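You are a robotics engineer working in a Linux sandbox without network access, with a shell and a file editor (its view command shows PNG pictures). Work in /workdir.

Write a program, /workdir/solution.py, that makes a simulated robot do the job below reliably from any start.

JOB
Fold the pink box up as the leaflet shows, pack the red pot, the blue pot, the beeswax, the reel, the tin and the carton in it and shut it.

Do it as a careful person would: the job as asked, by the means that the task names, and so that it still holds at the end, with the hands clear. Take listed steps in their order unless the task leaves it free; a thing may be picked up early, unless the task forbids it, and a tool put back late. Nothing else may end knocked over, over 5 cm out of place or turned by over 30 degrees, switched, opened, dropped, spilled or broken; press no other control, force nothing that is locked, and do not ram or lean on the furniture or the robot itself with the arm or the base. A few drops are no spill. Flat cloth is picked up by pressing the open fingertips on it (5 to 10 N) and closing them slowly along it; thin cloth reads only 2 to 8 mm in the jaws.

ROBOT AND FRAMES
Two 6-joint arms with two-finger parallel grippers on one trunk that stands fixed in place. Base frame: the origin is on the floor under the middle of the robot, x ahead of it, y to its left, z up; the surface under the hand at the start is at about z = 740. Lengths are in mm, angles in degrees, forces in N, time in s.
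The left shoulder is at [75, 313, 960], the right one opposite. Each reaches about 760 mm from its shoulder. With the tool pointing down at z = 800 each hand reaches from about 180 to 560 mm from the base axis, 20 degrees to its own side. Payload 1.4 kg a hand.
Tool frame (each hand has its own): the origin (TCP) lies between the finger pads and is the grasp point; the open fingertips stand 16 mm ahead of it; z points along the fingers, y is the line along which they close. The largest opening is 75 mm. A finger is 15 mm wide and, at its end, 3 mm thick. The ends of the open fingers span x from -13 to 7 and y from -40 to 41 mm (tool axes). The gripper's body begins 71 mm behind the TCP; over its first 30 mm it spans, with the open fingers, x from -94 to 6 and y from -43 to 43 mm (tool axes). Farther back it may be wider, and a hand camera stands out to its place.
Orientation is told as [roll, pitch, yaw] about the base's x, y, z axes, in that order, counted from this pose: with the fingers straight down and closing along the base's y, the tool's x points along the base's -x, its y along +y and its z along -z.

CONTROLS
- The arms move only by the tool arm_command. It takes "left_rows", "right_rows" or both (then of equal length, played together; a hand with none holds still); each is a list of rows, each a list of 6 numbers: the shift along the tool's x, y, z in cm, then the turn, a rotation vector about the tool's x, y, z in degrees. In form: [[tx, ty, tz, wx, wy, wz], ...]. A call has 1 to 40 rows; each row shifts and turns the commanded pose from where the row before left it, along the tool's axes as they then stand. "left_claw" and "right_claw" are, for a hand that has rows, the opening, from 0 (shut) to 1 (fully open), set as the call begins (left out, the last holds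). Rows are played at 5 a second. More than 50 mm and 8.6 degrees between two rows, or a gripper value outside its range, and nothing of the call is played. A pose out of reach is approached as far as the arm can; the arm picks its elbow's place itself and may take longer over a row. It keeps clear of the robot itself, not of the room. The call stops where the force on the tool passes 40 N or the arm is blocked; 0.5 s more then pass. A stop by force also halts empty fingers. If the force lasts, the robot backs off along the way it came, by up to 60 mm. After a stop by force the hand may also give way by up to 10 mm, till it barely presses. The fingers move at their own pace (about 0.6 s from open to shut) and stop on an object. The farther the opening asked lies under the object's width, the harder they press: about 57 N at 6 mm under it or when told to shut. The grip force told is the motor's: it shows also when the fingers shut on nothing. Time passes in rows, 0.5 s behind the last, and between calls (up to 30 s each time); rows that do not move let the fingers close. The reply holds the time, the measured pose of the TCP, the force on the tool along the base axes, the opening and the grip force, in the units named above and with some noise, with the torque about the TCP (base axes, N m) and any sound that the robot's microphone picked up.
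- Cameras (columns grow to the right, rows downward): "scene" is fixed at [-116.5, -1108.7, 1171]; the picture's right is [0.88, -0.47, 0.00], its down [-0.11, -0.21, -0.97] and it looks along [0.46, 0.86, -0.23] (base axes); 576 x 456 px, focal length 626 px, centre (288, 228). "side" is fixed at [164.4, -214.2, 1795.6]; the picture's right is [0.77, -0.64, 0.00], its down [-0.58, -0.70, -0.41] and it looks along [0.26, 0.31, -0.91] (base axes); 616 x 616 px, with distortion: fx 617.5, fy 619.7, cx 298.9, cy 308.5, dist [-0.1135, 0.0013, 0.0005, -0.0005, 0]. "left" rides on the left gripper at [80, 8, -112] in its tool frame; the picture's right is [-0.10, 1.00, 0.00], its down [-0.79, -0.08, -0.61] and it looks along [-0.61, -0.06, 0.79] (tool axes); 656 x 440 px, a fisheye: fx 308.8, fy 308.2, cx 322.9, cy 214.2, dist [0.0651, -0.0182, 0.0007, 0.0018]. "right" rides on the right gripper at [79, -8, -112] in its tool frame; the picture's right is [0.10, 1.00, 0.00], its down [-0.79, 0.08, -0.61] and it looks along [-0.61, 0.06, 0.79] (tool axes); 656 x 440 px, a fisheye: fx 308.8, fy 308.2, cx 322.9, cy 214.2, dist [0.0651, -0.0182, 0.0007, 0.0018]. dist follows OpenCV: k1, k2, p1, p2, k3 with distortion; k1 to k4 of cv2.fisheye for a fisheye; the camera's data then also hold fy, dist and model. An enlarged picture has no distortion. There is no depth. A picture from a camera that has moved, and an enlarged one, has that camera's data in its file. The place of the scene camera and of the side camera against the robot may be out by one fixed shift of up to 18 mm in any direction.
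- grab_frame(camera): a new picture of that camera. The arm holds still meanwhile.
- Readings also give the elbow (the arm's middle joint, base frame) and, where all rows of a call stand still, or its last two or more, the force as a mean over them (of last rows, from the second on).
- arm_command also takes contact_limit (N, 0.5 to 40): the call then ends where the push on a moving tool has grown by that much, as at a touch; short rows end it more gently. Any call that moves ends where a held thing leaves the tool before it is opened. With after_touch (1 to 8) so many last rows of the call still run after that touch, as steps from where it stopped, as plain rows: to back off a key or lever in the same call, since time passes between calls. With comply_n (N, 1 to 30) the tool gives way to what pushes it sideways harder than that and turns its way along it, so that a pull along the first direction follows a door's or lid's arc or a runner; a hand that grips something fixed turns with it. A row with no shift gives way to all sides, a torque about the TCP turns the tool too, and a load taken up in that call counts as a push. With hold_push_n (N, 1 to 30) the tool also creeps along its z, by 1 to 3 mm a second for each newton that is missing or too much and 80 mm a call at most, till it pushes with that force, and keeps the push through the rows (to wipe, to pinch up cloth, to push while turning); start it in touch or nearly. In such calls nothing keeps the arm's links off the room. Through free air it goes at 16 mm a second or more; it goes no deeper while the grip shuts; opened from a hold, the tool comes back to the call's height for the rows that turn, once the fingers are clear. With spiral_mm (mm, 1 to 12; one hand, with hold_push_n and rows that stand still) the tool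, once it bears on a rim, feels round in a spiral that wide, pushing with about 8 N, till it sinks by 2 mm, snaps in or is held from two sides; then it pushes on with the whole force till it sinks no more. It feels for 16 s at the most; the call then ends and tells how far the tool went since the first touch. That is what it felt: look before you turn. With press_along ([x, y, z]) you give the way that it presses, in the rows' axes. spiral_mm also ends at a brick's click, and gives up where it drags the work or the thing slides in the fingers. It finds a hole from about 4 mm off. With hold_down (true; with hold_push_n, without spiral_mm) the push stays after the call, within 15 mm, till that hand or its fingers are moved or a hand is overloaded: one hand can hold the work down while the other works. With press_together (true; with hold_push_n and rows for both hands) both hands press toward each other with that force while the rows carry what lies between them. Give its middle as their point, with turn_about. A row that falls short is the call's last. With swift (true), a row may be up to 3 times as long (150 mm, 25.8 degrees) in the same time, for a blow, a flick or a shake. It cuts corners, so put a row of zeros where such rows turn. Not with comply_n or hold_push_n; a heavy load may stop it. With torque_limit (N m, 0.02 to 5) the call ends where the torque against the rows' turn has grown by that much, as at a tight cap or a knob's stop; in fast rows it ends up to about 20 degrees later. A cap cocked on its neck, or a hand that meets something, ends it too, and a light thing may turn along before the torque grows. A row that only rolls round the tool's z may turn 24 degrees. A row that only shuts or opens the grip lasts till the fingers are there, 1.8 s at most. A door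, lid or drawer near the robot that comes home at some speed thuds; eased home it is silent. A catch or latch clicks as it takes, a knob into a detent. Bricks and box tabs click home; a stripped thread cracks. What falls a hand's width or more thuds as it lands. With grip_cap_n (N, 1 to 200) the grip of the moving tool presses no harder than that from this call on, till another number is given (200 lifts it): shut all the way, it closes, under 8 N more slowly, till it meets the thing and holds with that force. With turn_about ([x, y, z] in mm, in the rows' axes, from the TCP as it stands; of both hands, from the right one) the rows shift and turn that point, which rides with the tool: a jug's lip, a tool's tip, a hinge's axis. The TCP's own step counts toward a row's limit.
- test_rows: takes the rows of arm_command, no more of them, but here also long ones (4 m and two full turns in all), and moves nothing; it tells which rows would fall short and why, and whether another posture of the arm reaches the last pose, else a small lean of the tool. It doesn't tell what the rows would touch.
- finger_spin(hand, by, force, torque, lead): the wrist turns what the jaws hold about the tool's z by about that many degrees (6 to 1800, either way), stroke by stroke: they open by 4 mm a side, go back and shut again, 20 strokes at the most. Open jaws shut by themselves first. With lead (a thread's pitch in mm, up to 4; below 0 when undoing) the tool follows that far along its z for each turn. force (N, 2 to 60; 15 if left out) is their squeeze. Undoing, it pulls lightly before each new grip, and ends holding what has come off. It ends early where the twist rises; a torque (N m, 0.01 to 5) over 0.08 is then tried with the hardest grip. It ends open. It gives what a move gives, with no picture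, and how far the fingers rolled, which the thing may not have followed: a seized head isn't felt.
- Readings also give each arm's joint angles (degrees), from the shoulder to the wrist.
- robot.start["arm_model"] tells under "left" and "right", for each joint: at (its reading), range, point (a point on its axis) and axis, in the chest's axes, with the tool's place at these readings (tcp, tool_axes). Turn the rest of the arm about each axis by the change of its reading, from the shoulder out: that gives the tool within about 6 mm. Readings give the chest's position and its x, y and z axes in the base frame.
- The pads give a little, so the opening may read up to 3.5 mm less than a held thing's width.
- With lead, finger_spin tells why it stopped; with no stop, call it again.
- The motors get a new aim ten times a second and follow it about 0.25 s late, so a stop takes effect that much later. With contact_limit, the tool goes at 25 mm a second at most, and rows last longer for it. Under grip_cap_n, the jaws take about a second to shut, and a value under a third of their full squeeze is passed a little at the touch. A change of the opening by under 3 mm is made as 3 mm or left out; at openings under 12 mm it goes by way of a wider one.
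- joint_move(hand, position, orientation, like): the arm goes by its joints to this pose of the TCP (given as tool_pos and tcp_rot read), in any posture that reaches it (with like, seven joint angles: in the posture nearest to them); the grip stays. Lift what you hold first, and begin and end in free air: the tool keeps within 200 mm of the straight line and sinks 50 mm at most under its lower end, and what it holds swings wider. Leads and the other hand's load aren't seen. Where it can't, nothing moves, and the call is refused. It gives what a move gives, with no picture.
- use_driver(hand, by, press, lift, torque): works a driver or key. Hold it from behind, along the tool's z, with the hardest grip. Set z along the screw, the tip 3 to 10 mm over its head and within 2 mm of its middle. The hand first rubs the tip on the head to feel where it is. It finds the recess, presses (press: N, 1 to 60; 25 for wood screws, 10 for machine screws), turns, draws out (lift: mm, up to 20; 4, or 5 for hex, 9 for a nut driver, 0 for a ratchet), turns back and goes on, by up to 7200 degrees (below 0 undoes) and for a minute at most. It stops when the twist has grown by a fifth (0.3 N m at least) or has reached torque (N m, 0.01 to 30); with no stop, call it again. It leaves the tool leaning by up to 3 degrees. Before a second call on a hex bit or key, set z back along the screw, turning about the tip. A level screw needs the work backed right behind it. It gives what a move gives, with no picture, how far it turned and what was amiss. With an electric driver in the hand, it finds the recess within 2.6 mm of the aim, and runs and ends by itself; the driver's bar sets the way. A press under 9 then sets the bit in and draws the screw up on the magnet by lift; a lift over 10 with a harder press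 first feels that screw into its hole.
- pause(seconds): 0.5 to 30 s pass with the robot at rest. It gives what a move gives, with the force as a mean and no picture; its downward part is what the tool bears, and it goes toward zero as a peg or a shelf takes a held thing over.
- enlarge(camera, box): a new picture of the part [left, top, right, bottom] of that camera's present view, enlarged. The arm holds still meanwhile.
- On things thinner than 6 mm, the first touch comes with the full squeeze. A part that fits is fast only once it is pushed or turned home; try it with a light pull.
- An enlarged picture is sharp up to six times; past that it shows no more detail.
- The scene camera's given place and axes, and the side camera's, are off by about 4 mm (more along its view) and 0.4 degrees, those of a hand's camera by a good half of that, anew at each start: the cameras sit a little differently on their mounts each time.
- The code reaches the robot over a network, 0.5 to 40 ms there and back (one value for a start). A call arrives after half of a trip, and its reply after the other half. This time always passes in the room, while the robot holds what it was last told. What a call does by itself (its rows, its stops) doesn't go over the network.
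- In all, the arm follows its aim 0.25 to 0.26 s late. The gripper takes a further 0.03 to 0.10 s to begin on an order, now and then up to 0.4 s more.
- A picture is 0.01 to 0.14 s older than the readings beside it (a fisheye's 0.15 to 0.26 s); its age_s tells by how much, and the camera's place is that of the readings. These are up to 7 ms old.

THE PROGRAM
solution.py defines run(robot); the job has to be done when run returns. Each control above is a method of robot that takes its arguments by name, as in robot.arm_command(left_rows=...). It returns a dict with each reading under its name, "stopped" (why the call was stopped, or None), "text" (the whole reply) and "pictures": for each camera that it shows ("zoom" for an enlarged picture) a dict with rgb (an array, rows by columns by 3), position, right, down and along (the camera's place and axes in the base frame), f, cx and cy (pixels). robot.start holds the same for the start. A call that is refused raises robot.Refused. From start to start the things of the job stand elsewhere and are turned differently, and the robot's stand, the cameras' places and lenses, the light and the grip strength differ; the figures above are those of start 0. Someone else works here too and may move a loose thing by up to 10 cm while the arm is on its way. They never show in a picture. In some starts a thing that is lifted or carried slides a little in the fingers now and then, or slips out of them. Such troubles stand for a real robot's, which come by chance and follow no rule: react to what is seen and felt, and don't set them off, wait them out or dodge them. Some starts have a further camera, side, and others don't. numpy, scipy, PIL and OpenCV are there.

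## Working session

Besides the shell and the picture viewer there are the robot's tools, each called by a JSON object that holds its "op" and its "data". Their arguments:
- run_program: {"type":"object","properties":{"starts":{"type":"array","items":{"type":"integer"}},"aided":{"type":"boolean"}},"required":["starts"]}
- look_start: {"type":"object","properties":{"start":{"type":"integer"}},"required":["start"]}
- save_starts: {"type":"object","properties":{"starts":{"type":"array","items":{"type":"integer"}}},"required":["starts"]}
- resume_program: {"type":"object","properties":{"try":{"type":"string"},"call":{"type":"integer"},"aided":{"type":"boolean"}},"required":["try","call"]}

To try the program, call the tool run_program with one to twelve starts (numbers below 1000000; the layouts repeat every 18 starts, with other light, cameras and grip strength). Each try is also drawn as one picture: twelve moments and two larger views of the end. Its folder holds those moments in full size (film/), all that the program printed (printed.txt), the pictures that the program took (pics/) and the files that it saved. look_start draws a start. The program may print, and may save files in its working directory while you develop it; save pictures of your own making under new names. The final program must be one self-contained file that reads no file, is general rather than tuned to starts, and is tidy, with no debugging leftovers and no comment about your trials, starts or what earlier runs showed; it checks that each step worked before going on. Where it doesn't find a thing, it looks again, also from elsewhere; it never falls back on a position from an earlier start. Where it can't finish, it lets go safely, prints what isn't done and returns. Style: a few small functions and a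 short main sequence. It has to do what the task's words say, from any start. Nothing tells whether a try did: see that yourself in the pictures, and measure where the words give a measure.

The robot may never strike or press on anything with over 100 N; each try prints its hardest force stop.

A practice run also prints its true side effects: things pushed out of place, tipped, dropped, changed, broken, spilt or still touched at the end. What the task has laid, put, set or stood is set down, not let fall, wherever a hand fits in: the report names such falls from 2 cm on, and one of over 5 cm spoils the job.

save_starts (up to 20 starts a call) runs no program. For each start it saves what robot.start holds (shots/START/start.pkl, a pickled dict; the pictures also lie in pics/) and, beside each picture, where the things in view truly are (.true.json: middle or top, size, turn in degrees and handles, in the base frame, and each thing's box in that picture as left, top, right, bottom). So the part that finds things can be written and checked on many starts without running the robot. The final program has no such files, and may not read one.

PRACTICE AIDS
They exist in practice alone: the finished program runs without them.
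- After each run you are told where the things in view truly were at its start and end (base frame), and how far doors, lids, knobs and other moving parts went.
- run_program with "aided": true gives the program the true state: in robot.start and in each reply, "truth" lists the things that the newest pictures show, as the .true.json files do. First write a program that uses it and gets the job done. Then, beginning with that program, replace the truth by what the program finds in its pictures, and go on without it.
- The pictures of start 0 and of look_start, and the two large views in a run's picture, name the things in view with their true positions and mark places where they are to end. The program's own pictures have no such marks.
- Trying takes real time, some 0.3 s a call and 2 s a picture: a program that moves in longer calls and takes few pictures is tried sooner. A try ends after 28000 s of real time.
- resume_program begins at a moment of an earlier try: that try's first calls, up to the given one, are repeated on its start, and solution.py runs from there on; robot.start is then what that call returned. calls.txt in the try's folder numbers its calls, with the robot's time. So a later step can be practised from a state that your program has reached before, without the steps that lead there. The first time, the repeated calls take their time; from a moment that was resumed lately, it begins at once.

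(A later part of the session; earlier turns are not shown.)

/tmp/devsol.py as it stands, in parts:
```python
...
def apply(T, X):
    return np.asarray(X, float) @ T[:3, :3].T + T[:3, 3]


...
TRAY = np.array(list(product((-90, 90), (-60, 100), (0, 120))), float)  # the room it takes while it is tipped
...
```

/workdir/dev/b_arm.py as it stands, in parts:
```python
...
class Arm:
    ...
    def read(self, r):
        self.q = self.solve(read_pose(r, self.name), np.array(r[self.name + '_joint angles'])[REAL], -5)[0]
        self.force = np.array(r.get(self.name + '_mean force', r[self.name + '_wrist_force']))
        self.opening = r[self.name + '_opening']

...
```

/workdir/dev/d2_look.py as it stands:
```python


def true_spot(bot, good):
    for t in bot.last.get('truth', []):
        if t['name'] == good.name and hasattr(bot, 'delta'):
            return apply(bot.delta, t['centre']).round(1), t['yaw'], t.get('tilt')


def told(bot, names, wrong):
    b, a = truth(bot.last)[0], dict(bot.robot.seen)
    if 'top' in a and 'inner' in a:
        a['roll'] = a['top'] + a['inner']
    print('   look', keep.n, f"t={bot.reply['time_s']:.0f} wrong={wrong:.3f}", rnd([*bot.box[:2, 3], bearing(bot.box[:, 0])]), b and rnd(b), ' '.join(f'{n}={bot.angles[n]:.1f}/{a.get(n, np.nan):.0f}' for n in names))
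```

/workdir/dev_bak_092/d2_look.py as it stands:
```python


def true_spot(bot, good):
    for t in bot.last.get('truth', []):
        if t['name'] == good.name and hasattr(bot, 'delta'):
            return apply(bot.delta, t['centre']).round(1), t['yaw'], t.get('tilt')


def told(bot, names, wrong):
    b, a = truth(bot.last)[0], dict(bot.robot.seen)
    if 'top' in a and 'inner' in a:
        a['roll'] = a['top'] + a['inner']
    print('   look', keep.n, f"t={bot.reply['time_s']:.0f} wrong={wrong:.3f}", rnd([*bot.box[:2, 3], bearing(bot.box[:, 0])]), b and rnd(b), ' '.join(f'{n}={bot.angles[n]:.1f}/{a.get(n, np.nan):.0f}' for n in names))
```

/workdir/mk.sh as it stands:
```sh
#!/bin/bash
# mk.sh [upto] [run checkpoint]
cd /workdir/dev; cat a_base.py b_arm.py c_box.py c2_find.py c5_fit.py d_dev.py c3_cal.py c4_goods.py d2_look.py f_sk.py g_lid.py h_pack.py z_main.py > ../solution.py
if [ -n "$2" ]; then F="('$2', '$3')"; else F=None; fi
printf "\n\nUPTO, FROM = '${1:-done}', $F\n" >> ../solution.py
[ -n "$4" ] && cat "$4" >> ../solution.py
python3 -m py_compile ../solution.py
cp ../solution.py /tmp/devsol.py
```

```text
truly, at the end (base frame, mm): pink box middle [402.0, -40.0, 741.0], turned 2.0 degrees; red pot middle [575.0, 49.0, 751.0], turned 105.0 degrees; pink box inside top [402.0, -38.0, 743.0], turned 2.0 degrees; blue pot middle [646.0, 150.0, 751.0], turned 173.0 degrees; beeswax middle [608.0, -199.0, 749.0], turned 101.0 degrees; reel middle [562.0, 145.0, 750.0], turned -167.0 degrees; tin middle [645.0, -263.0, 749.0], turned -57.0 degrees; carton middle [617.0, -20.0, 750.0], turned -153.0 degrees; pink box back wall middle [399.0, 66.0, 741.0], turned to -0.0 degrees (shut 90.0, open 0.0); pink box lid middle [396.0, 167.0, 742.0], turned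 to 0.2 degrees (shut 90.0, open 0.0); pink box right back ear middle [483.0, 67.0, 765.0], turned to -15.1 degrees (shut 90.0, open 0.0); pink box left back ear middle [305.0, 57.0, 765.0], turned to -37.8 degrees (shut 90.0, open 0.0); pink box front wall middle [405.0, -145.0, 742.0], turned to 0.0 degrees (shut 90.0, open 0.0); pink box wall top middle [405.0, -173.0, 742.0], turned to -0.0 degrees (shut 90.0, open 0.0); pink box right front ear middle [491.0, -143.0, 765.0], turned to -17.4 degrees (shut 90.0, open 0.0); pink box left lid wing middle [305.0, 167.0, 742.0], turned to 0.2 degrees (shut 90.0, open 0.0)
truly, parts that move: pink box left front ear turns from 90 (shut) to 0 (open) degrees: -0 at the start, -58 to 0.2 on the way, -37.8 at the end; pink box front wall turns from 90 (shut) to 0 (open) degrees: -0 at the start, -0 to 0.2 on the way, 0 at the end; pink box wall top turns from 90 (shut) to 0 (open) degrees: -0 at the start, -0 to -0 on the way, -0 at the end; pink box left side turns from 90 (shut) to 0 (open) degrees: -0 at the start, -0 to 155.9 on the way, 88.7 at the end; pink box inner wall turns from 90 (shut) to 0 (open) degrees: 0 at the start, 0 to 0 on the way, -0 at the end; pink box right front ear turns from 90 (shut) to 0 (open) degrees: -0 at the start, -37.7 to -0 on the way, -17.4 at the end; pink box left back ear turns from 90 (shut) to 0 (open) degrees: 0 at the start, -57.9 to 0.2 on the way, -37.8 at the end; pink box left lid wing turns from 90 (shut) to 0 (open) degrees: 0 at the start, 0 to 0.2 on the way, 0.2 at the end
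Traceback (most recent call last):
  File "solution.py", line 1908, in run
    step(bot)
    ~~~~^^^^^
  File "solution.py", line 1895, in <lambda>
    STEPS = [('found', find_all), ('cleared', clear_table), ('laid', lay_out), ('sides', fold_sides), ('fears', lambda bot: fold_ears(bot, bot.front, 'fear')), ('bears', lambda bot: fold_ears(bot, bot.back, 'bear')),
                                                                                                                            ~~~~~~~~~^^^^^^^^^^^^^^^^^^^^^^^^
  File "solution.py", line 1220, in fold_ears
    look(bot, h, d * 75, ['side+', 'side-', *ears])
    ~~~~^^^^^^^^^^^^^^^^^^^^^^^^^^^^^^^^^^^^^^^^^^^
  File "solution.py", line 1036, in look
    for hull in [g.hull(5) for g in bot.goods] + [apply(bot.box, TRAY)] * (v > 200):
                                                 ~~~~~~~~~~~~~~~~~~~~~~~^~~~~~~~~~~
TypeError: can't multiply sequence by non-int of type 'numpy.bool'

start 98: the program crashed; ended at 432 s after 251 calls; force stops 0; side effects: kit box back is still touched; picture: runs/095_start98/film.png
truly, at the start (base frame, mm): pink box middle [324.0, 175.0, 741.0], turned 8.0 degrees; red pot middle [560.0, 324.0, 751.0], turned 172.0 degrees; pink box inside top [324.0, 177.0, 743.0], turned 8.0 degrees; blue pot middle [518.0, -55.0, 751.0], turned -170.0 degrees; beeswax middle [541.0, -195.0, 749.0], turned 87.0 degrees; reel middle [422.0, -47.0, 750.0], turned 11.0 degrees; tin middle [593.0, 135.0, 749.0], turned 139.0 degrees; carton middle [611.0, -126.0, 750.0], turned 103.0 degrees; teal peg bar middle [386.0, -528.0, 753.0], turned -87.0 degrees; pink box right side middle [424.0, 189.0, 741.0], turned to -0.0 degrees (shut 90.0, open 0.0); pink box back wall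 middle [309.0, 280.0, 741.0], turned to -0.0 degrees (shut 90.0, open 0.0); pink peg bar middle [436.0, -532.0, 753.0], turned 88.0 degrees; pink box right back ear middle [409.0, 293.0, 741.0], turned to 0.0 degrees (shut 90.0, open 0.0); pink peg bar middle [486.0, -528.0, 753.0], turned -89.0 degrees; pink box left side middle [224.0, 162.0, 741.0], turned to -0.0 degrees (shut 90.0, open 0.0); pink box front wall middle [338.0, 71.0, 741.0], turned to -0.0 degrees (shut 90.0, open 0.0)
truly, at the end (base frame, mm): pink box middle [380.0, -37.0, 741.0], turned 0.0 degrees; red pot middle [560.0, 324.0, 751.0], turned 172.0 degrees; pink box inside top [380.0, -35.0, 743.0], turned 0.0 degrees; blue pot middle [509.0, -314.0, 751.0], turned 160.0 degrees; beeswax middle [548.0, -218.0, 749.0], turned 86.0 degrees; reel middle [377.0, -373.0, 750.0], turned -36.0 degrees; tin middle [593.0, 135.0, 749.0], turned 139.0 degrees; carton middle [611.0, -126.0, 750.0], turned 103.0 degrees; pink box back wall middle [380.0, 69.0, 741.0], turned to -0.0 degrees (shut 90.0, open 0.0); pink box right back ear middle [465.0, 68.0, 765.0], turned to -14.6 degrees (shut 90.0, open 0.0); pink box lid middle [381.0, 170.0, 741.0], turned to 0.1 degrees (shut 90.0, open 0.0); pink box left back ear middle [287.0, 63.0, 765.0], turned to -38.7 degrees (shut 90.0, open 0.0); pink box front wall middle [380.0, -143.0, 742.0], turned to -0.0 degrees (shut 90.0, open 0.0); pink box wall top middle [380.0, -170.0, 742.0], turned to 0.0 degrees (shut 90.0, open 0.0); pink box right front ear middle [467.0, -143.0, 765.0], turned to -17.2 degrees (shut 90.0, open 0.0); pink box left front ear middle [285.0, -138.0, 765.0], turned to -38.7 degrees (shut 90.0, open 0.0)
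truly, parts that move: pink box right side turns from 90 (shut) to 0 (open) degrees: -0 at the start, -0 to 149 on the way, 87.2 at the end; pink box back wall turns from 90 (shut) to 0 (open) degrees: -0 at the start, -0.3 to 0.4 on the way, -0 at the end; pink box right back ear turns from 90 (shut) to 0 (open) degrees: 0 at the start, -31.8 to 0.4 on the way, -14.6 at the end; pink box left side turns from 90 (shut) to 0 (open) degrees: -0 at the start, -0 to 160.5 on the way, 89.2 at the end; pink box front wall turns from 90 (shut) to 0 (open) degrees: -0 at the start, -0 to 0.1 on the way, -0 at the end; pink box inner wall turns from 90 (shut) to 0 (open) degrees: 0 at the start, 0 to 0 on the way, -0 at the end; pink box wall top turns from 90 (shut) to 0 (open) degrees: -0 at the start, -0 to 0.1 on the way, 0 at the end; pink box left front ear turns from 90 (shut) to 0 (open) degrees: -0 at the start, -75 to 0.2 on the way, -38.7 at the end
Traceback (most recent call last):
  File "solution.py", line 1908, in run
    step(bot)
    ~~~~^^^^^
  File "solution.py", line 1895, in <lambda>
    STEPS = [('found', find_all), ('cleared', clear_table), ('laid', lay_out), ('sides', fold_sides), ('fears', lambda bot: fold_ears(bot, bot.front, 'fear')), ('bears', lambda bot: fold_ears(bot, bot.back, 'bear')),
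                                                                                                                            ~~~~~~~~~^^^^^^^^^^^^^^^^^^^^^^^^
  File "solution.py", line 1220, in fold_ears
    look(bot, h, d * 75, ['side+', 'side-', *ears])
    ~~~~^^^^^^^^^^^^^^^^^^^^^^^^^^^^^^^^^^^^^^^^^^^
  File "solution.py", line 1036, in look
    for hull in [g.hull(5) for g in bot.goods] + [apply(bot.box, TRAY)] * (v > 200):
                                                 ~~~~~~~~~~~~~~~~~~~~~~~^~~~~~~~~~~
TypeError: can't multiply sequence by non-int of type 'numpy.bool'

start 99: the program crashed; ended at 364 s after 211 calls; force stops 0; side effects: kit box back is still touched; picture: runs/095_start99/film.png
truly, at the start (base frame, mm): pink box middle [319.0, -103.0, 741.0], turned -27.0 degrees; red pot middle [523.0, 231.0, 751.0], turned -126.0 degrees; pink box inside top [319.0, -102.0, 743.0], turned -27.0 degrees; blue pot middle [585.0, 121.0, 751.0], turned 155.0 degrees; beeswax middle [546.0, -232.0, 749.0], turned -90.0 degrees; reel middle [559.0, -3.0, 750.0], turned 125.0 degrees; tin middle [618.0, -243.0, 749.0], turned -37.0 degrees; carton middle [573.0, -173.0, 750.0], turned 151.0 degrees; pink box right front ear middle [360.0, -245.0, 741.0], turned to -0.0 degrees (shut 90.0, open 0.0); pink box left lid wing middle [332.0, 124.0, 741.0], turned to 0.0 degrees (shut 90.0, open 0.0); pink box left back ear middle [276.0, 36.0, 741.0], turned to 0.0 degrees (shut 90.0, open 0.0); pink box lid middle [411.0, 81.0, 741.0], turned to 0.0 degrees (shut 90.0, open 0.0); pink box front wall middle [271.0, -198.0, 741.0], turned to -0.0 degrees (shut 90.0, open 0.0); pink box wall top middle [259.0, -222.0, 741.0], turned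 to -0.0 degrees (shut 90.0, open 0.0); pink box back wall middle [366.0, -9.0, 741.0], turned to -0.0 degrees (shut 90.0, open 0.0); pink box inner wall middle [247.0, -246.0, 741.0], turned to 0.0 degrees (shut 90.0, open 0.0)
truly, at the end (base frame, mm): pink box middle [385.0, -37.0, 741.0], turned -3.0 degrees; red pot middle [561.0, 206.0, 751.0], turned -128.0 degrees; pink box inside top [386.0, -36.0, 743.0], turned -3.0 degrees; blue pot middle [585.0, 121.0, 751.0], turned 155.0 degrees; beeswax middle [546.0, -232.0, 749.0], turned -90.0 degrees; reel middle [573.0, -92.0, 750.0], turned 115.0 degrees; tin middle [618.0, -243.0, 749.0], turned -37.0 degrees; carton middle [573.0, -173.0, 750.0], turned 151.0 degrees; pink box back wall middle [391.0, 68.0, 741.0], turned to -0.0 degrees (shut 90.0, open 0.0); pink box right back ear middle [475.0, 63.0, 765.0], turned to -13.9 degrees (shut 90.0, open 0.0); pink box lid middle [396.0, 169.0, 741.0], turned to 0.1 degrees (shut 90.0, open 0.0); pink box left back ear middle [297.0, 67.0, 765.0], turned to -38.1 degrees (shut 90.0, open 0.0); pink box front wall middle [380.0, -143.0, 742.0], turned to 0.0 degrees (shut 90.0, open 0.0); pink box wall top middle [379.0, -170.0, 742.0], turned to -0.0 degrees (shut 90.0, open 0.0); pink box right front ear middle [466.0, -148.0, 765.0], turned to -16.8 degrees (shut 90.0, open 0.0); pink box left lid wing middle [306.0, 176.0, 742.0], turned to 0.5 degrees (shut 90.0, open 0.0)
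truly, parts that move: pink box right front ear turns from 90 (shut) to 0 (open) degrees: -0 at the start, -36.1 to 0.2 on the way, -16.8 at the end; pink box left lid wing turns from 90 (shut) to 0 (open) degrees: 0 at the start, 0 to 0.6 on the way, 0.5 at the end; pink box left back ear turns from 90 (shut) to 0 (open) degrees: 0 at the start, -71.5 to 0.3 on the way, -38.1 at the end; pink box lid turns from 90 (shut) to 0 (open) degrees: 0 at the start, -0.3 to 0.1 on the way, 0.1 at the end; pink box front wall turns from 90 (shut) to 0 (open) degrees: -0 at the start, -0 to 0.1 on the way, 0 at the end; pink box wall top turns from 90 (shut) to 0 (open) degrees: -0 at the start, -0 to -0 on the way, -0 at the end; pink box back wall turns from 90 (shut) to 0 (open) degrees: -0 at the start, -0 to 0.3 on the way, -0 at the end; pink box inner wall turns from 90 (shut) to 0 (open) degrees: 0 at the start, 0 to 0 on the way, -0 at the end
Traceback (most recent call last):
  File "solution.py", line 1908, in run
    step(bot)
    ~~~~^^^^^
  File "solution.py", line 1895, in <lambda>
    STEPS = [('found', find_all), ('cleared', clear_table), ('laid', lay_out), ('sides', fold_sides), ('fears', lambda bot: fold_ears(bot, bot.front, 'fear')), ('bears', lambda bot: fold_ears(bot, bot.back, 'bear')),
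                                                                                                                            ~~~~~~~~~^^^^^^^^^^^^^^^^^^^^^^^^
  File "solution.py", line 1220, in fold_ears
    look(bot, h, d * 75, ['side+', 'side-', *ears])
    ~~~~^^^^^^^^^^^^^^^^^^^^^^^^^^^^^^^^^^^^^^^^^^^
  File "solution.py", line 1036, in look
    for hull in [g.hull(5) for g in bot.goods] + [apply(bot.box, TRAY)] * (v > 200):
                                                 ~~~~~~~~~~~~~~~~~~~~~~~^~~~~~~~~~~
TypeError: can't multiply sequence by non-int of type 'numpy.bool'
```

```bash
cd /workdir && python3 - <<'E'
def sub(f,a,b):
    s=open(f).read(); assert s.count(a)==1,(f,a,s.count(a)); open(f,'w').write(s.replace(a,b))
sub('dev/f_sk.py',"+ [apply(bot.box, TRAY)] * (v > 200):","+ ([apply(bot.box, TRAY)] if v > 200 else []):")
E
grep -n "\] \* (" dev/[a-h]_*.py dev/c[2-5]*.py dev/d2_look.py dev/z*.py | grep -v "_old\|_v2\|_air"; for r in 93 96; do grep -n -i -B4 -A3 "stop" runs/095_start$r/log.txt | cut -c1-220; done; sed -n '/^class Bot/,$p' dev/b_arm.py
```

```text
dev/c_box.py:126:            seen &= ~((t > 0) & (t < 1) & (EDGE_PANEL != i) & inside(PANELS[n][3], L + t[:, None] * (eye[i] - L)))
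dev/c3_cal.py:29:        guesses = blank_guesses(view.pic, C) + [bot.box] * (bot.box is not None)
40-CHECKPOINT found 47 t=54
41-CHECKPOINT cleared 47 t=54
42-drag (24,-5,0) (-10,-14,0) l (-76,273,4) d(-25,6,1) e(13,52,-1) F(7,-0,-14) o0 r (-7,27,4) d(8,8,1) e(18,-17,2) F(-5,-4,-6) o0 | [401, 26, 741, 29] 
43-drag (56,-13,0) (-21,-25,0) l (-42,262,4) d(-16,5,1) e(9,37,-4) F(5,-2,-12) o0 r (-21,10,4) d(3,4,1) e(10,-10,3) F(-4,-5,-6) o0 | [398, 7, 741, 21] 
44:   stop: stopped in row 3 (left hand): the force on the tool passed its limit a []
45-drag (77,-19,0) (-26,-30,0) l (-11,250,6) d(0,0,0) e(0,0,0) F(-0,0,-0) o0 r (-28,1,6) d(0,0,0) e(0,0,0) F(3,3,-1) o0 | [397, -9, 742, 14] 
46-drag (90,-27,0) (-31,-38,0) l (74,208,6) d(49,-18,3) e(-37,-98,-9) F(5,-1,-5) o0 r (-46,-22,3) d(-7,-6,0) e(-14,13,2) F(-3,-3,-4) o0 | [402, -38, 741, 1] 
47-drag (27,-3,0) (-23,-30,0) l (83,204,5) d(32,-2,2) e(-6,-66,-5) F(3,-3,-10) o0 r (-47,-22,3) d(0,4,0) e(6,2,2) F(-5,-5,-8) o0 | [402, -39, 741, 0] 
46-drag (15,20,0) (-4,22,0) l (-65,142,3) d(-12,-12,-0) e(-19,23,-0) F(3,5,-12) o0 r (-30,-104,3) d(-1,-10,0) e(-19,4,-5) F(0,5,-8) o0 | [391, -117, 741, 19] 
47-drag (31,35,0) (-3,34,0) l (-44,167,3) d(-8,-6,-0) e(-13,19,0) F(3,4,-11) o0 r (-33,-79,3) d(0,-3,0) e(-5,2,-1) F(2,5,-11) o0 | [392, -99, 741, 15] 
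48-drag (41,43,0) (-3,39,0) l (-21,191,3) d(-2,-1,-0) e(0,7,-1) F(5,4,-12) o0 r (-34,-55,4) d(2,1,1) e(2,-2,-1) F(2,5,-9) o0 | [394, -82, 741, 11] 
49-drag (43,44,0) (-5,37,0) l (-2,209,2) d(1,1,-1) e(5,-1,-4) F(6,3,-11) o0 r (-36,-36,3) d(2,1,0) e(5,-5,-0) F(-0,5,-9) o0 | [394, -69, 741, 8] 
50:   stop: stopped in row 2 (left hand): the force on the tool passed its limit a []
51-drag (42,44,0) (-8,35,0) l (9,221,4) d(0,0,0) e(0,0,0) F(-1,0,-1) o0 r (-37,-25,5) d(0,0,0) e(0,0,0) F(-1,-2,-1) o0 | [393, -59, 741, 6] 
52-drag (48,49,0) (-14,44,0) l (36,244,2) d(5,5,-1) e(11,-9,-6) F(6,3,-11) o0 r (-44,7,4) d(-1,6,1) e(14,4,-3) F(-0,6,-11) o0 | [390, -40, 741, 1] 
53-drag (41,42,0) (-12,37,0) l (36,244,2) d(5,5,-1) e(12,-7,-5) F(7,2,-12) o0 r (-44,7,4) d(-1,6,1) e(14,4,-2) F(-3,3,-11) o0 | [390, -40, 741, 1] 
class Bot:
    """The robot, and what is known of the box and the things."""

    def __init__(self, robot):
        self.robot, self.reply, self.clicks = robot, robot.start, 0
        self.arms, self.casts = {h: Arm(robot.start, h) for h in HANDS}, {h: [] for h in HANDS}
        self.hands, self.held, self.carrier = HANDS, None, None
        self.box, self.angles = None, dict.fromkeys([*NAMES, 'roll'], 0.0)
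        self.front = self.back = self.home = self.spots = self.room = None
        self.goods, self.shots = goods(), []

    def take(self, reply):
        self.reply = reply
        self.clicks += reply.get('heard', '').count('click')
        for a in self.arms.values():
            a.read(reply)

    def plan(self, ways, step, turn):
        """Joint paths of equal length that lead the hands straight from waypoint to waypoint."""
        paths = {h: [(self.arms[h].aim, self.arms[h].push)] for h in ways}
        for i in range(max(map(len, ways.values()))):
            legs, n = {}, 1
            for h, way in ways.items():
                w, (q, push) = way[min(i, len(way) - 1)], paths[h][-1]
                B, end = w if isinstance(w, tuple) else (w, NO_PUSH)
                B = B if self.arms[h].joints(B, q)[1] < 3 else self.arms[h].eased(B)
                legs[h] = self.arms[h].true(q), B, push, np.r_[end, NO_PUSH][:6]
                d, a = gap(*legs[h][:2])
                n = max(n, int(np.ceil(max(d / step, a / turn, np.linalg.norm(end[:3] - push[:3]) / 1.5) - 0.05)))
            for h, (A, B, push, end) in legs.items():
                for t in np.arange(1, n + 1) / n:
                    q, err = self.arms[h].joints(blend(A, B, t), paths[h][-1][0])
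                    paths[h].append((q, self.arms[h].bearable(q, push + t * (end - push))))
                if err > 3:
                    raise Failed(f'the {h} hand does not reach {B[:3, 3].round()}')
        return {h: p[1:] for h, p in paths.items()}

    def split(self, paths):
        """The joint paths, with more steps where one would be too long for a row."""
        while True:
            rows = np.array([self.arms[h].rows(p)[0] for h, p in paths.items()])
            parts = np.ceil((np.linalg.norm(rows.reshape(len(rows), -1, 2, 3), axis=3) / [4.9, 8.4]).max((0, 2)) + 1e-6).astype(int)
            if parts.max() == 1:
                return paths
            paths = {h: [(a[0] + (b[0] - a[0]) * t, a[1] + (b[1] - a[1]) * t)
                         for a, b, n in zip([(self.arms[h].aim, self.arms[h].push)] + p, p, parts) for t in np.arange(1, n + 1) / n]
                     for h, p in paths.items()}

    def play(self, paths, hold=0, **options):
        """Play joint paths; False if force or reach stopped them.

        A stop slackens both arms, so a hand that holds the box then presses anew.
        """
        paths = {h: p + p[-1:] * hold for h, p in paths.items()}
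        while all(paths.values()):
            paths = self.split(paths)
            made = {h: self.arms[h].rows(p[:40]) for h, p in paths.items()}
            r = self.robot.arm_command(**{h + '_rows': rows for h, (rows, _) in made.items()}, **options)
            self.take(r)
            stop, short = r['stopped'] or '', [k for k in r if 'out of reach' in k]
            for h, arm in self.arms.items():
                if stop or any(k.startswith(h) for k in short):
                    arm.resync()
                elif h in made:
                    arm.aim, arm.lead, arm.push = made[h][1][-1]
            if stop or short: print('   stop:', stop[:70], [(k, r[k]) for k in short])
            if stop and self.held and self.held[0] not in paths:
                self.go(**{self.held[0]: (self.arms[self.held[0]].now, self.held[1])})
            slip = re.search(r'row (\d+).*left the tool', stop)
            if (stop or short) and not slip:
                return False
            paths = {h: p[int(slip[1]) if slip else 40:] for h, p in paths.items()}
        return True

    def go(self, step=36, turn=6, **kw):
        """Along waypoints, given as left= and right=."""
        ways = {h: kw.pop(h) for h in HANDS if h in kw}
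        ways = {h: w if isinstance(w, list) else [w] for h, w in ways.items()}
        return self.play(self.plan(ways, step, turn), **kw)

    def swing(self, **kw):
        """Through free air, by the joints."""
        ends = {h: self.arms[h].posture(self.arms[h].eased(kw.pop(h))) for h in HANDS if h in kw}
        n = 1
        while True:
            paths = {h: list(np.linspace(self.arms[h].aim, q, n + 1)) for h, q in ends.items()}
            poses = [[self.arms[h].chain(q)[0] for q in p] for h, p in paths.items()]
            worst = max(max(d / 36, a / 6) for p in poses for d, a in map(gap, p, p[1:]))
            if worst <= 1:
                return self.play({h: [(q, NO_PUSH) for q in p[1:]] for h, p in paths.items()}, **kw)
            n = max(n + 1, int(n * worst))

    def anchor(self, h):
        """In free air, make the robot's own command the one that is known here."""
        arm = self.arms[h]
        if arm.adrift:
            T = arm.chain(arm.aim)[0]
            turn = Rot.from_matrix(T[:3, :3] @ DOWN).as_euler('xyz', degrees=True)
            try:
                self.take(self.robot.joint_move(hand=h, position=T[:3, 3].tolist(), orientation=turn.tolist()))
            except self.robot.Refused:
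                return
            arm.lead, arm.push, arm.adrift = np.zeros(6), NO_PUSH, False

    def picture(self, h):
        self.take(self.robot.pause(seconds=0.5))
        self.last = self.robot.grab_frame(camera=h)
        return self.balanced(h, self.last['pictures'][h])

    def balanced(self, h, pic):
        """The picture without its camera's colour cast, which shows on the pale table and walls."""
        pale = pic['rgb'][::4, ::4].reshape(-1, 3) + 1.0
        pale = pale[(pale.mean(1) > 90) & (pale.max(1) < 250) & ~pink(pale)]
        if len(pale) > 1500:
            self.casts[h].append(np.median(pale / pale[:, 1:2], 0))
        return {**pic, 'rgb': np.uint8(np.clip(pic['rgb'] * PALE / np.median(self.casts[h] or [PALE], 0), 0, 255))}
```

```bash
cd /workdir && grep -h -v "arm_command$\|pause$\|grab_frame$\|joint_move$" runs/095_start93/calls.txt runs/095_start96/calls.txt | head; cat runs/095_start93/printed.txt | head -5 | cut -c1-300; grep -c "stop:" runs/09[01]_start*/log.txt | grep -v ":0"; grep -h -B2 -A1 "stop:" runs/08[5-9]_start*/log.txt runs/09[01]_start*/log.txt | cut -c1-200 | head -70
```

```text
Traceback (most recent call last):
runs/090_start36/log.txt:4
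runs/090_start37/log.txt:10
runs/090_start38/log.txt:2
runs/090_start39/log.txt:4
runs/090_start41/log.txt:3
runs/090_start42/log.txt:2
runs/090_start45/log.txt:2
runs/090_start46/log.txt:3
runs/090_start47/log.txt:12
runs/090_start49/log.txt:1
runs/090_start52/log.txt:2
runs/090_start67/log.txt:3
runs/091_start54/log.txt:1
runs/091_start55/log.txt:1
runs/091_start58/log.txt:2
runs/091_start61/log.txt:2
runs/091_start62/log.txt:1
runs/091_start64/log.txt:3
runs/091_start65/log.txt:2
runs/091_start66/log.txt:2
runs/091_start68/log.txt:1
runs/091_start69/log.txt:2
runs/091_start71/log.txt:2
rolled 28 r (-97,-47,13) d(-7,-2,-1) e(-12,14,2) F(2,1,-22) o44 | [393, -42, 741, -1] side-=32.2
rolled 42 r (-91,-47,18) d(-5,-2,-1) e(-12,14,3) F(3,1,-22) o44 | [393, -42, 741, -1] side-=46.5
   stop: stopped in row 6 (right hand): the held thing left the tool; the comma []
   look 31 t=216 wrong=0.017 (390,-43,-1) (392,-43,741,-1,0) side+=87.1/87 side-=9.2/9 fear+=-17.4/-17 fear-=-0.9/0
--
roll 135 w=35 r (-1,-70,23) d(-1,-2,-1) e(3,6,-3) F(0,-0,-5) o35 | [391, -41, 741, -1] inner=35.5
roll 150 w=27 r (-1,-72,18) d(-1,-2,-3) e(1,5,-4) F(2,1,-4) o27 | [391, -41, 741, -1] inner=52.7
   stop: stopped in row 4 (right hand): the held thing left the tool; the comma []
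low r (-1,-74,20) d(0,0,-0) e(-4,-2,2) F(2,1,-1) o21 | [391, -42, 741, -1] fear+=89.5 fear-=89.5 front=88.4 inner=73.0 top=86.3
--
rolled 14 r (96,-44,7) d(5,1,-2) e(3,-11,1) F(-3,-2,-17) o45 | [391, -36, 741, -1] side+=18.0
rolled 28 r (93,-44,13) d(4,1,-1) e(3,-8,0) F(-3,-2,-14) o43 | [391, -36, 741, -1] side+=31.5
   stop: stopped in row 5 (right hand): the held thing left the tool; the comma []
rolled 42 r (74,-49,1) d(-12,-4,-17) e(-8,35,7) F(-1,-2,-10) o0 | [392, -36, 741, 0] side+=10.3
--
roll 135 w=35 r (-1,-70,19) d(-1,-2,-6) e(-6,6,-0) F(2,-0,-4) o35 | [386, -35, 741, -1] inner=41.2 top=97.3
roll 150 w=27 r (-1,-72,14) d(-1,-2,-7) e(-7,6,1) F(2,0,-4) o27 | [386, -35, 741, -1] inner=56.7
   stop: stopped in row 4 (right hand): the held thing left the tool; the comma []
low r (-2,-73,15) d(0,1,0) e(2,-0,-1) F(0,0,-0) o20 | [386, -35, 741, -1] inner=82.0 top=82.2
--
rolled 29 l (-88,238,11) d(-6,3,-2) e(11,12,-6) F(1,0,-20) o36 | [390, -33, 742, 2] wing-=33.4
rolled 44 l (-83,239,14) d(-5,4,-2) e(8,16,-9) F(3,-1,-21) o36 | [390, -33, 742, 2] wing-=48.7
   stop: stopped in row 6 (left hand): the held thing left the tool; the comman []
   look 64 t=801 wrong=0.023 (383,-32,3) (390,-32,742,3,0) wing+=95.7/95 wing-=12.0/15
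--
roll 150 w=27 r (-2,-72,13) d(-2,-1,-7) e(3,3,-3) F(2,0,-2) o28 | [386, -44, 741, 3] inner=56.3
low r (-2,-71,13) d(-3,1,-3) e(11,6,-2) F(4,3,-3) o23 | [386, -44, 741, 3] inner=62.3
   stop: stopped in row 3 (right hand): the held thing left the tool; the comma []
squeeze r (-1,-76,28) d(-1,2,-2) e(10,4,-0) F(-3,-1,2) o15 | [387, -43, 741, 3] bear+=86.8 inner=85.9 top=79.2
--
rolled 28 r (-97,-49,14) d(-6,-4,-0) e(-13,19,7) F(3,-0,-21) o44 | [390, -41, 741, 1] side-=32.8
rolled 42 r (-91,-50,19) d(-6,-5,1) e(-10,18,6) F(3,0,-22) o44 | [390, -41, 741, 1] side-=47.0
   stop: stopped in row 7 (right hand): the held thing left the tool; the comma []
   look 34 t=275 wrong=0.021 (393,-40,0) (389,-41,741,0,0) side+=87.1/87 side-=14.9/15 fear+=-16.6/-17 fear-=-0.8/0
--
stroke r (1,-77,11) d(0,2,-1) e(8,1,0) F(0,-0,-19) o14 | [388, -40, 741, 1] 
squeeze r (1,-77,37) d(1,1,7) e(8,-1,-1) F(-1,0,-2) o10 | [388, -40, 741, 1] fear+=91.3 fear-=91.5 inner=101.5 top=70.5
   stop: stopped in row 16 (right hand): the force on the tool passed its limit []
stroke r (-3,-79,20) d(1,0,-0) e(0,-3,-0) F(-2,0,3) o11 | [383, -42, 742, 1] fear+=89.6 fear-=89.6 inner=106.4
--
rolled 29 l (-87,237,11) d(-6,2,-2) e(11,11,-8) F(2,0,-18) o37 | [385, -39, 742, 3] wing-=33.8
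rolled 44 l (-83,238,14) d(-5,3,-2) e(8,8,-10) F(2,1,-18) o36 | [385, -39, 742, 3] wing-=48.3
   stop: stopped in row 7 (left hand): the held thing left the tool; the comman []
   look 52 t=760 wrong=0.017 (388,-34,3) (385,-38,742,3,0) wing+=95.9/95 wing-=12.4/16
--
rolled 29 l (-88,236,11) d(-6,1,-1) e(11,13,-6) F(1,1,-21) o37 | [400, -34, 742, 3] wing-=33.8
rolled 44 l (-83,236,14) d(-4,1,-2) e(10,13,-10) F(1,-0,-22) o36 | [400, -34, 742, 3] wing-=48.5
   stop: stopped in row 6 (left hand): the held thing left the tool; the comman []
   look 51 t=707 wrong=0.020 (393,-32,3) (400,-33,742,3,0) wing+=95.8/96 wing-=11.9/10
--
rolled 28 r (-97,-45,14) d(-7,-0,0) e(-11,15,4) F(2,-1,-22) o44 | [384, -35, 741, -1] side-=32.5
rolled 42 r (-91,-46,19) d(-5,-1,0) e(-12,15,5) F(2,-0,-22) o44 | [384, -35, 741, -1] side-=46.7
   stop: stopped in row 7 (right hand): the held thing left the tool; the comma []
   look 34 t=290 wrong=0.017 (376,-36,-1) (383,-35,741,-1,0) side+=87.9/88 side-=14.8/14 fear+=-17.4/-17 fear-=-0.4/0
--
roll 150 w=27 r (-2,-71,15) d(-2,-1,-5) e(5,3,-3) F(3,-0,-3) o27 | [383, -33, 741, 0] inner=54.6
low r (-2,-72,16) d(-2,0,-0) e(11,5,-2) F(3,3,-3) o22 | [383, -33, 741, 0] fear+=89.7 fear-=90.1 front=88.9 inner=63.3 top=95.8
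   stop: stopped in row 3 (right hand): the held thing left the tool; the comma []
squeeze r (-1,-79,29) d(-1,-0,-1) e(6,3,-1) F(-1,0,1) o9 | [383, -33, 741, 0] inner=111.5 top=68.6
--
rolled 29 l (-89,238,10) d(-6,3,-3) e(9,15,-3) F(1,1,-18) o36 | [384, -30, 742, 2] wing-=33.7
rolled 44 l (-84,239,13) d(-6,4,-3) e(9,15,-7) F(3,0,-18) o36 | [384, -30, 742, 2] wing-=48.7
   stop: stopped in row 6 (left hand): the held thing left the tool; the comman []
   look 53 t=784 wrong=0.019 (379,-27,3) (384,-30,742,2,0) wing+=95.9/96 wing-=11.9/10
--
pry r (99,-43,2) d(4,2,-0) e(6,-10,1) F(-3,-1,-21) o48 | [395, -38, 741, 3] 
rolled 14 r (96,-43,10) d(4,2,0) e(3,-15,0) F(-2,-0,-17) o45 | [395, -38, 741, 3] side+=18.7
   stop: stopped in row 6 (right hand): the held thing left the tool; the comma []
rolled 28 r (88,-43,11) d(-3,-1,-1) e(0,8,1) F(1,1,-0) o0 | [396, -38, 741, 4] side+=4.8
--
```

```bash
cd /workdir && grep -B3 -A2 "force on the tool" runs/0[6-9][0-9]_start*/log.txt | grep -B3 -A2 "force on the tool" | cut -c6-190 | grep -A1 "force on the tool" | grep -v "force on the tool\|^--" | awk '{print $1, $2}' | sed 's/log.txt-//' | tr '\n' ';'; echo; grep -h "^drag" runs/09[015]_start*/log.txt | wc -l; ./mk.sh done
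```

```text
069_start0/landed r;069_start0/landed r;079_start8/drag (15,-39,0);080_start10/front r;080_start12/seated r;080_start12/seated r;080_start12/seated r;080_start2/seated r;080_start2/seated r;080_start2/seated r;080_start8/drag (21,-43,0);080_start8/stroke r;080_start8/seated r;080_start8/seated r;080_start8/seated r;080_start8/seated r;087_start14/stroke r;089_start22/rolled 29;089_start26/drag (21,-43,0);089_start35/stroke r;095_start93/drag (77,-19,0);095_start96/drag (42,44,0);
295
```

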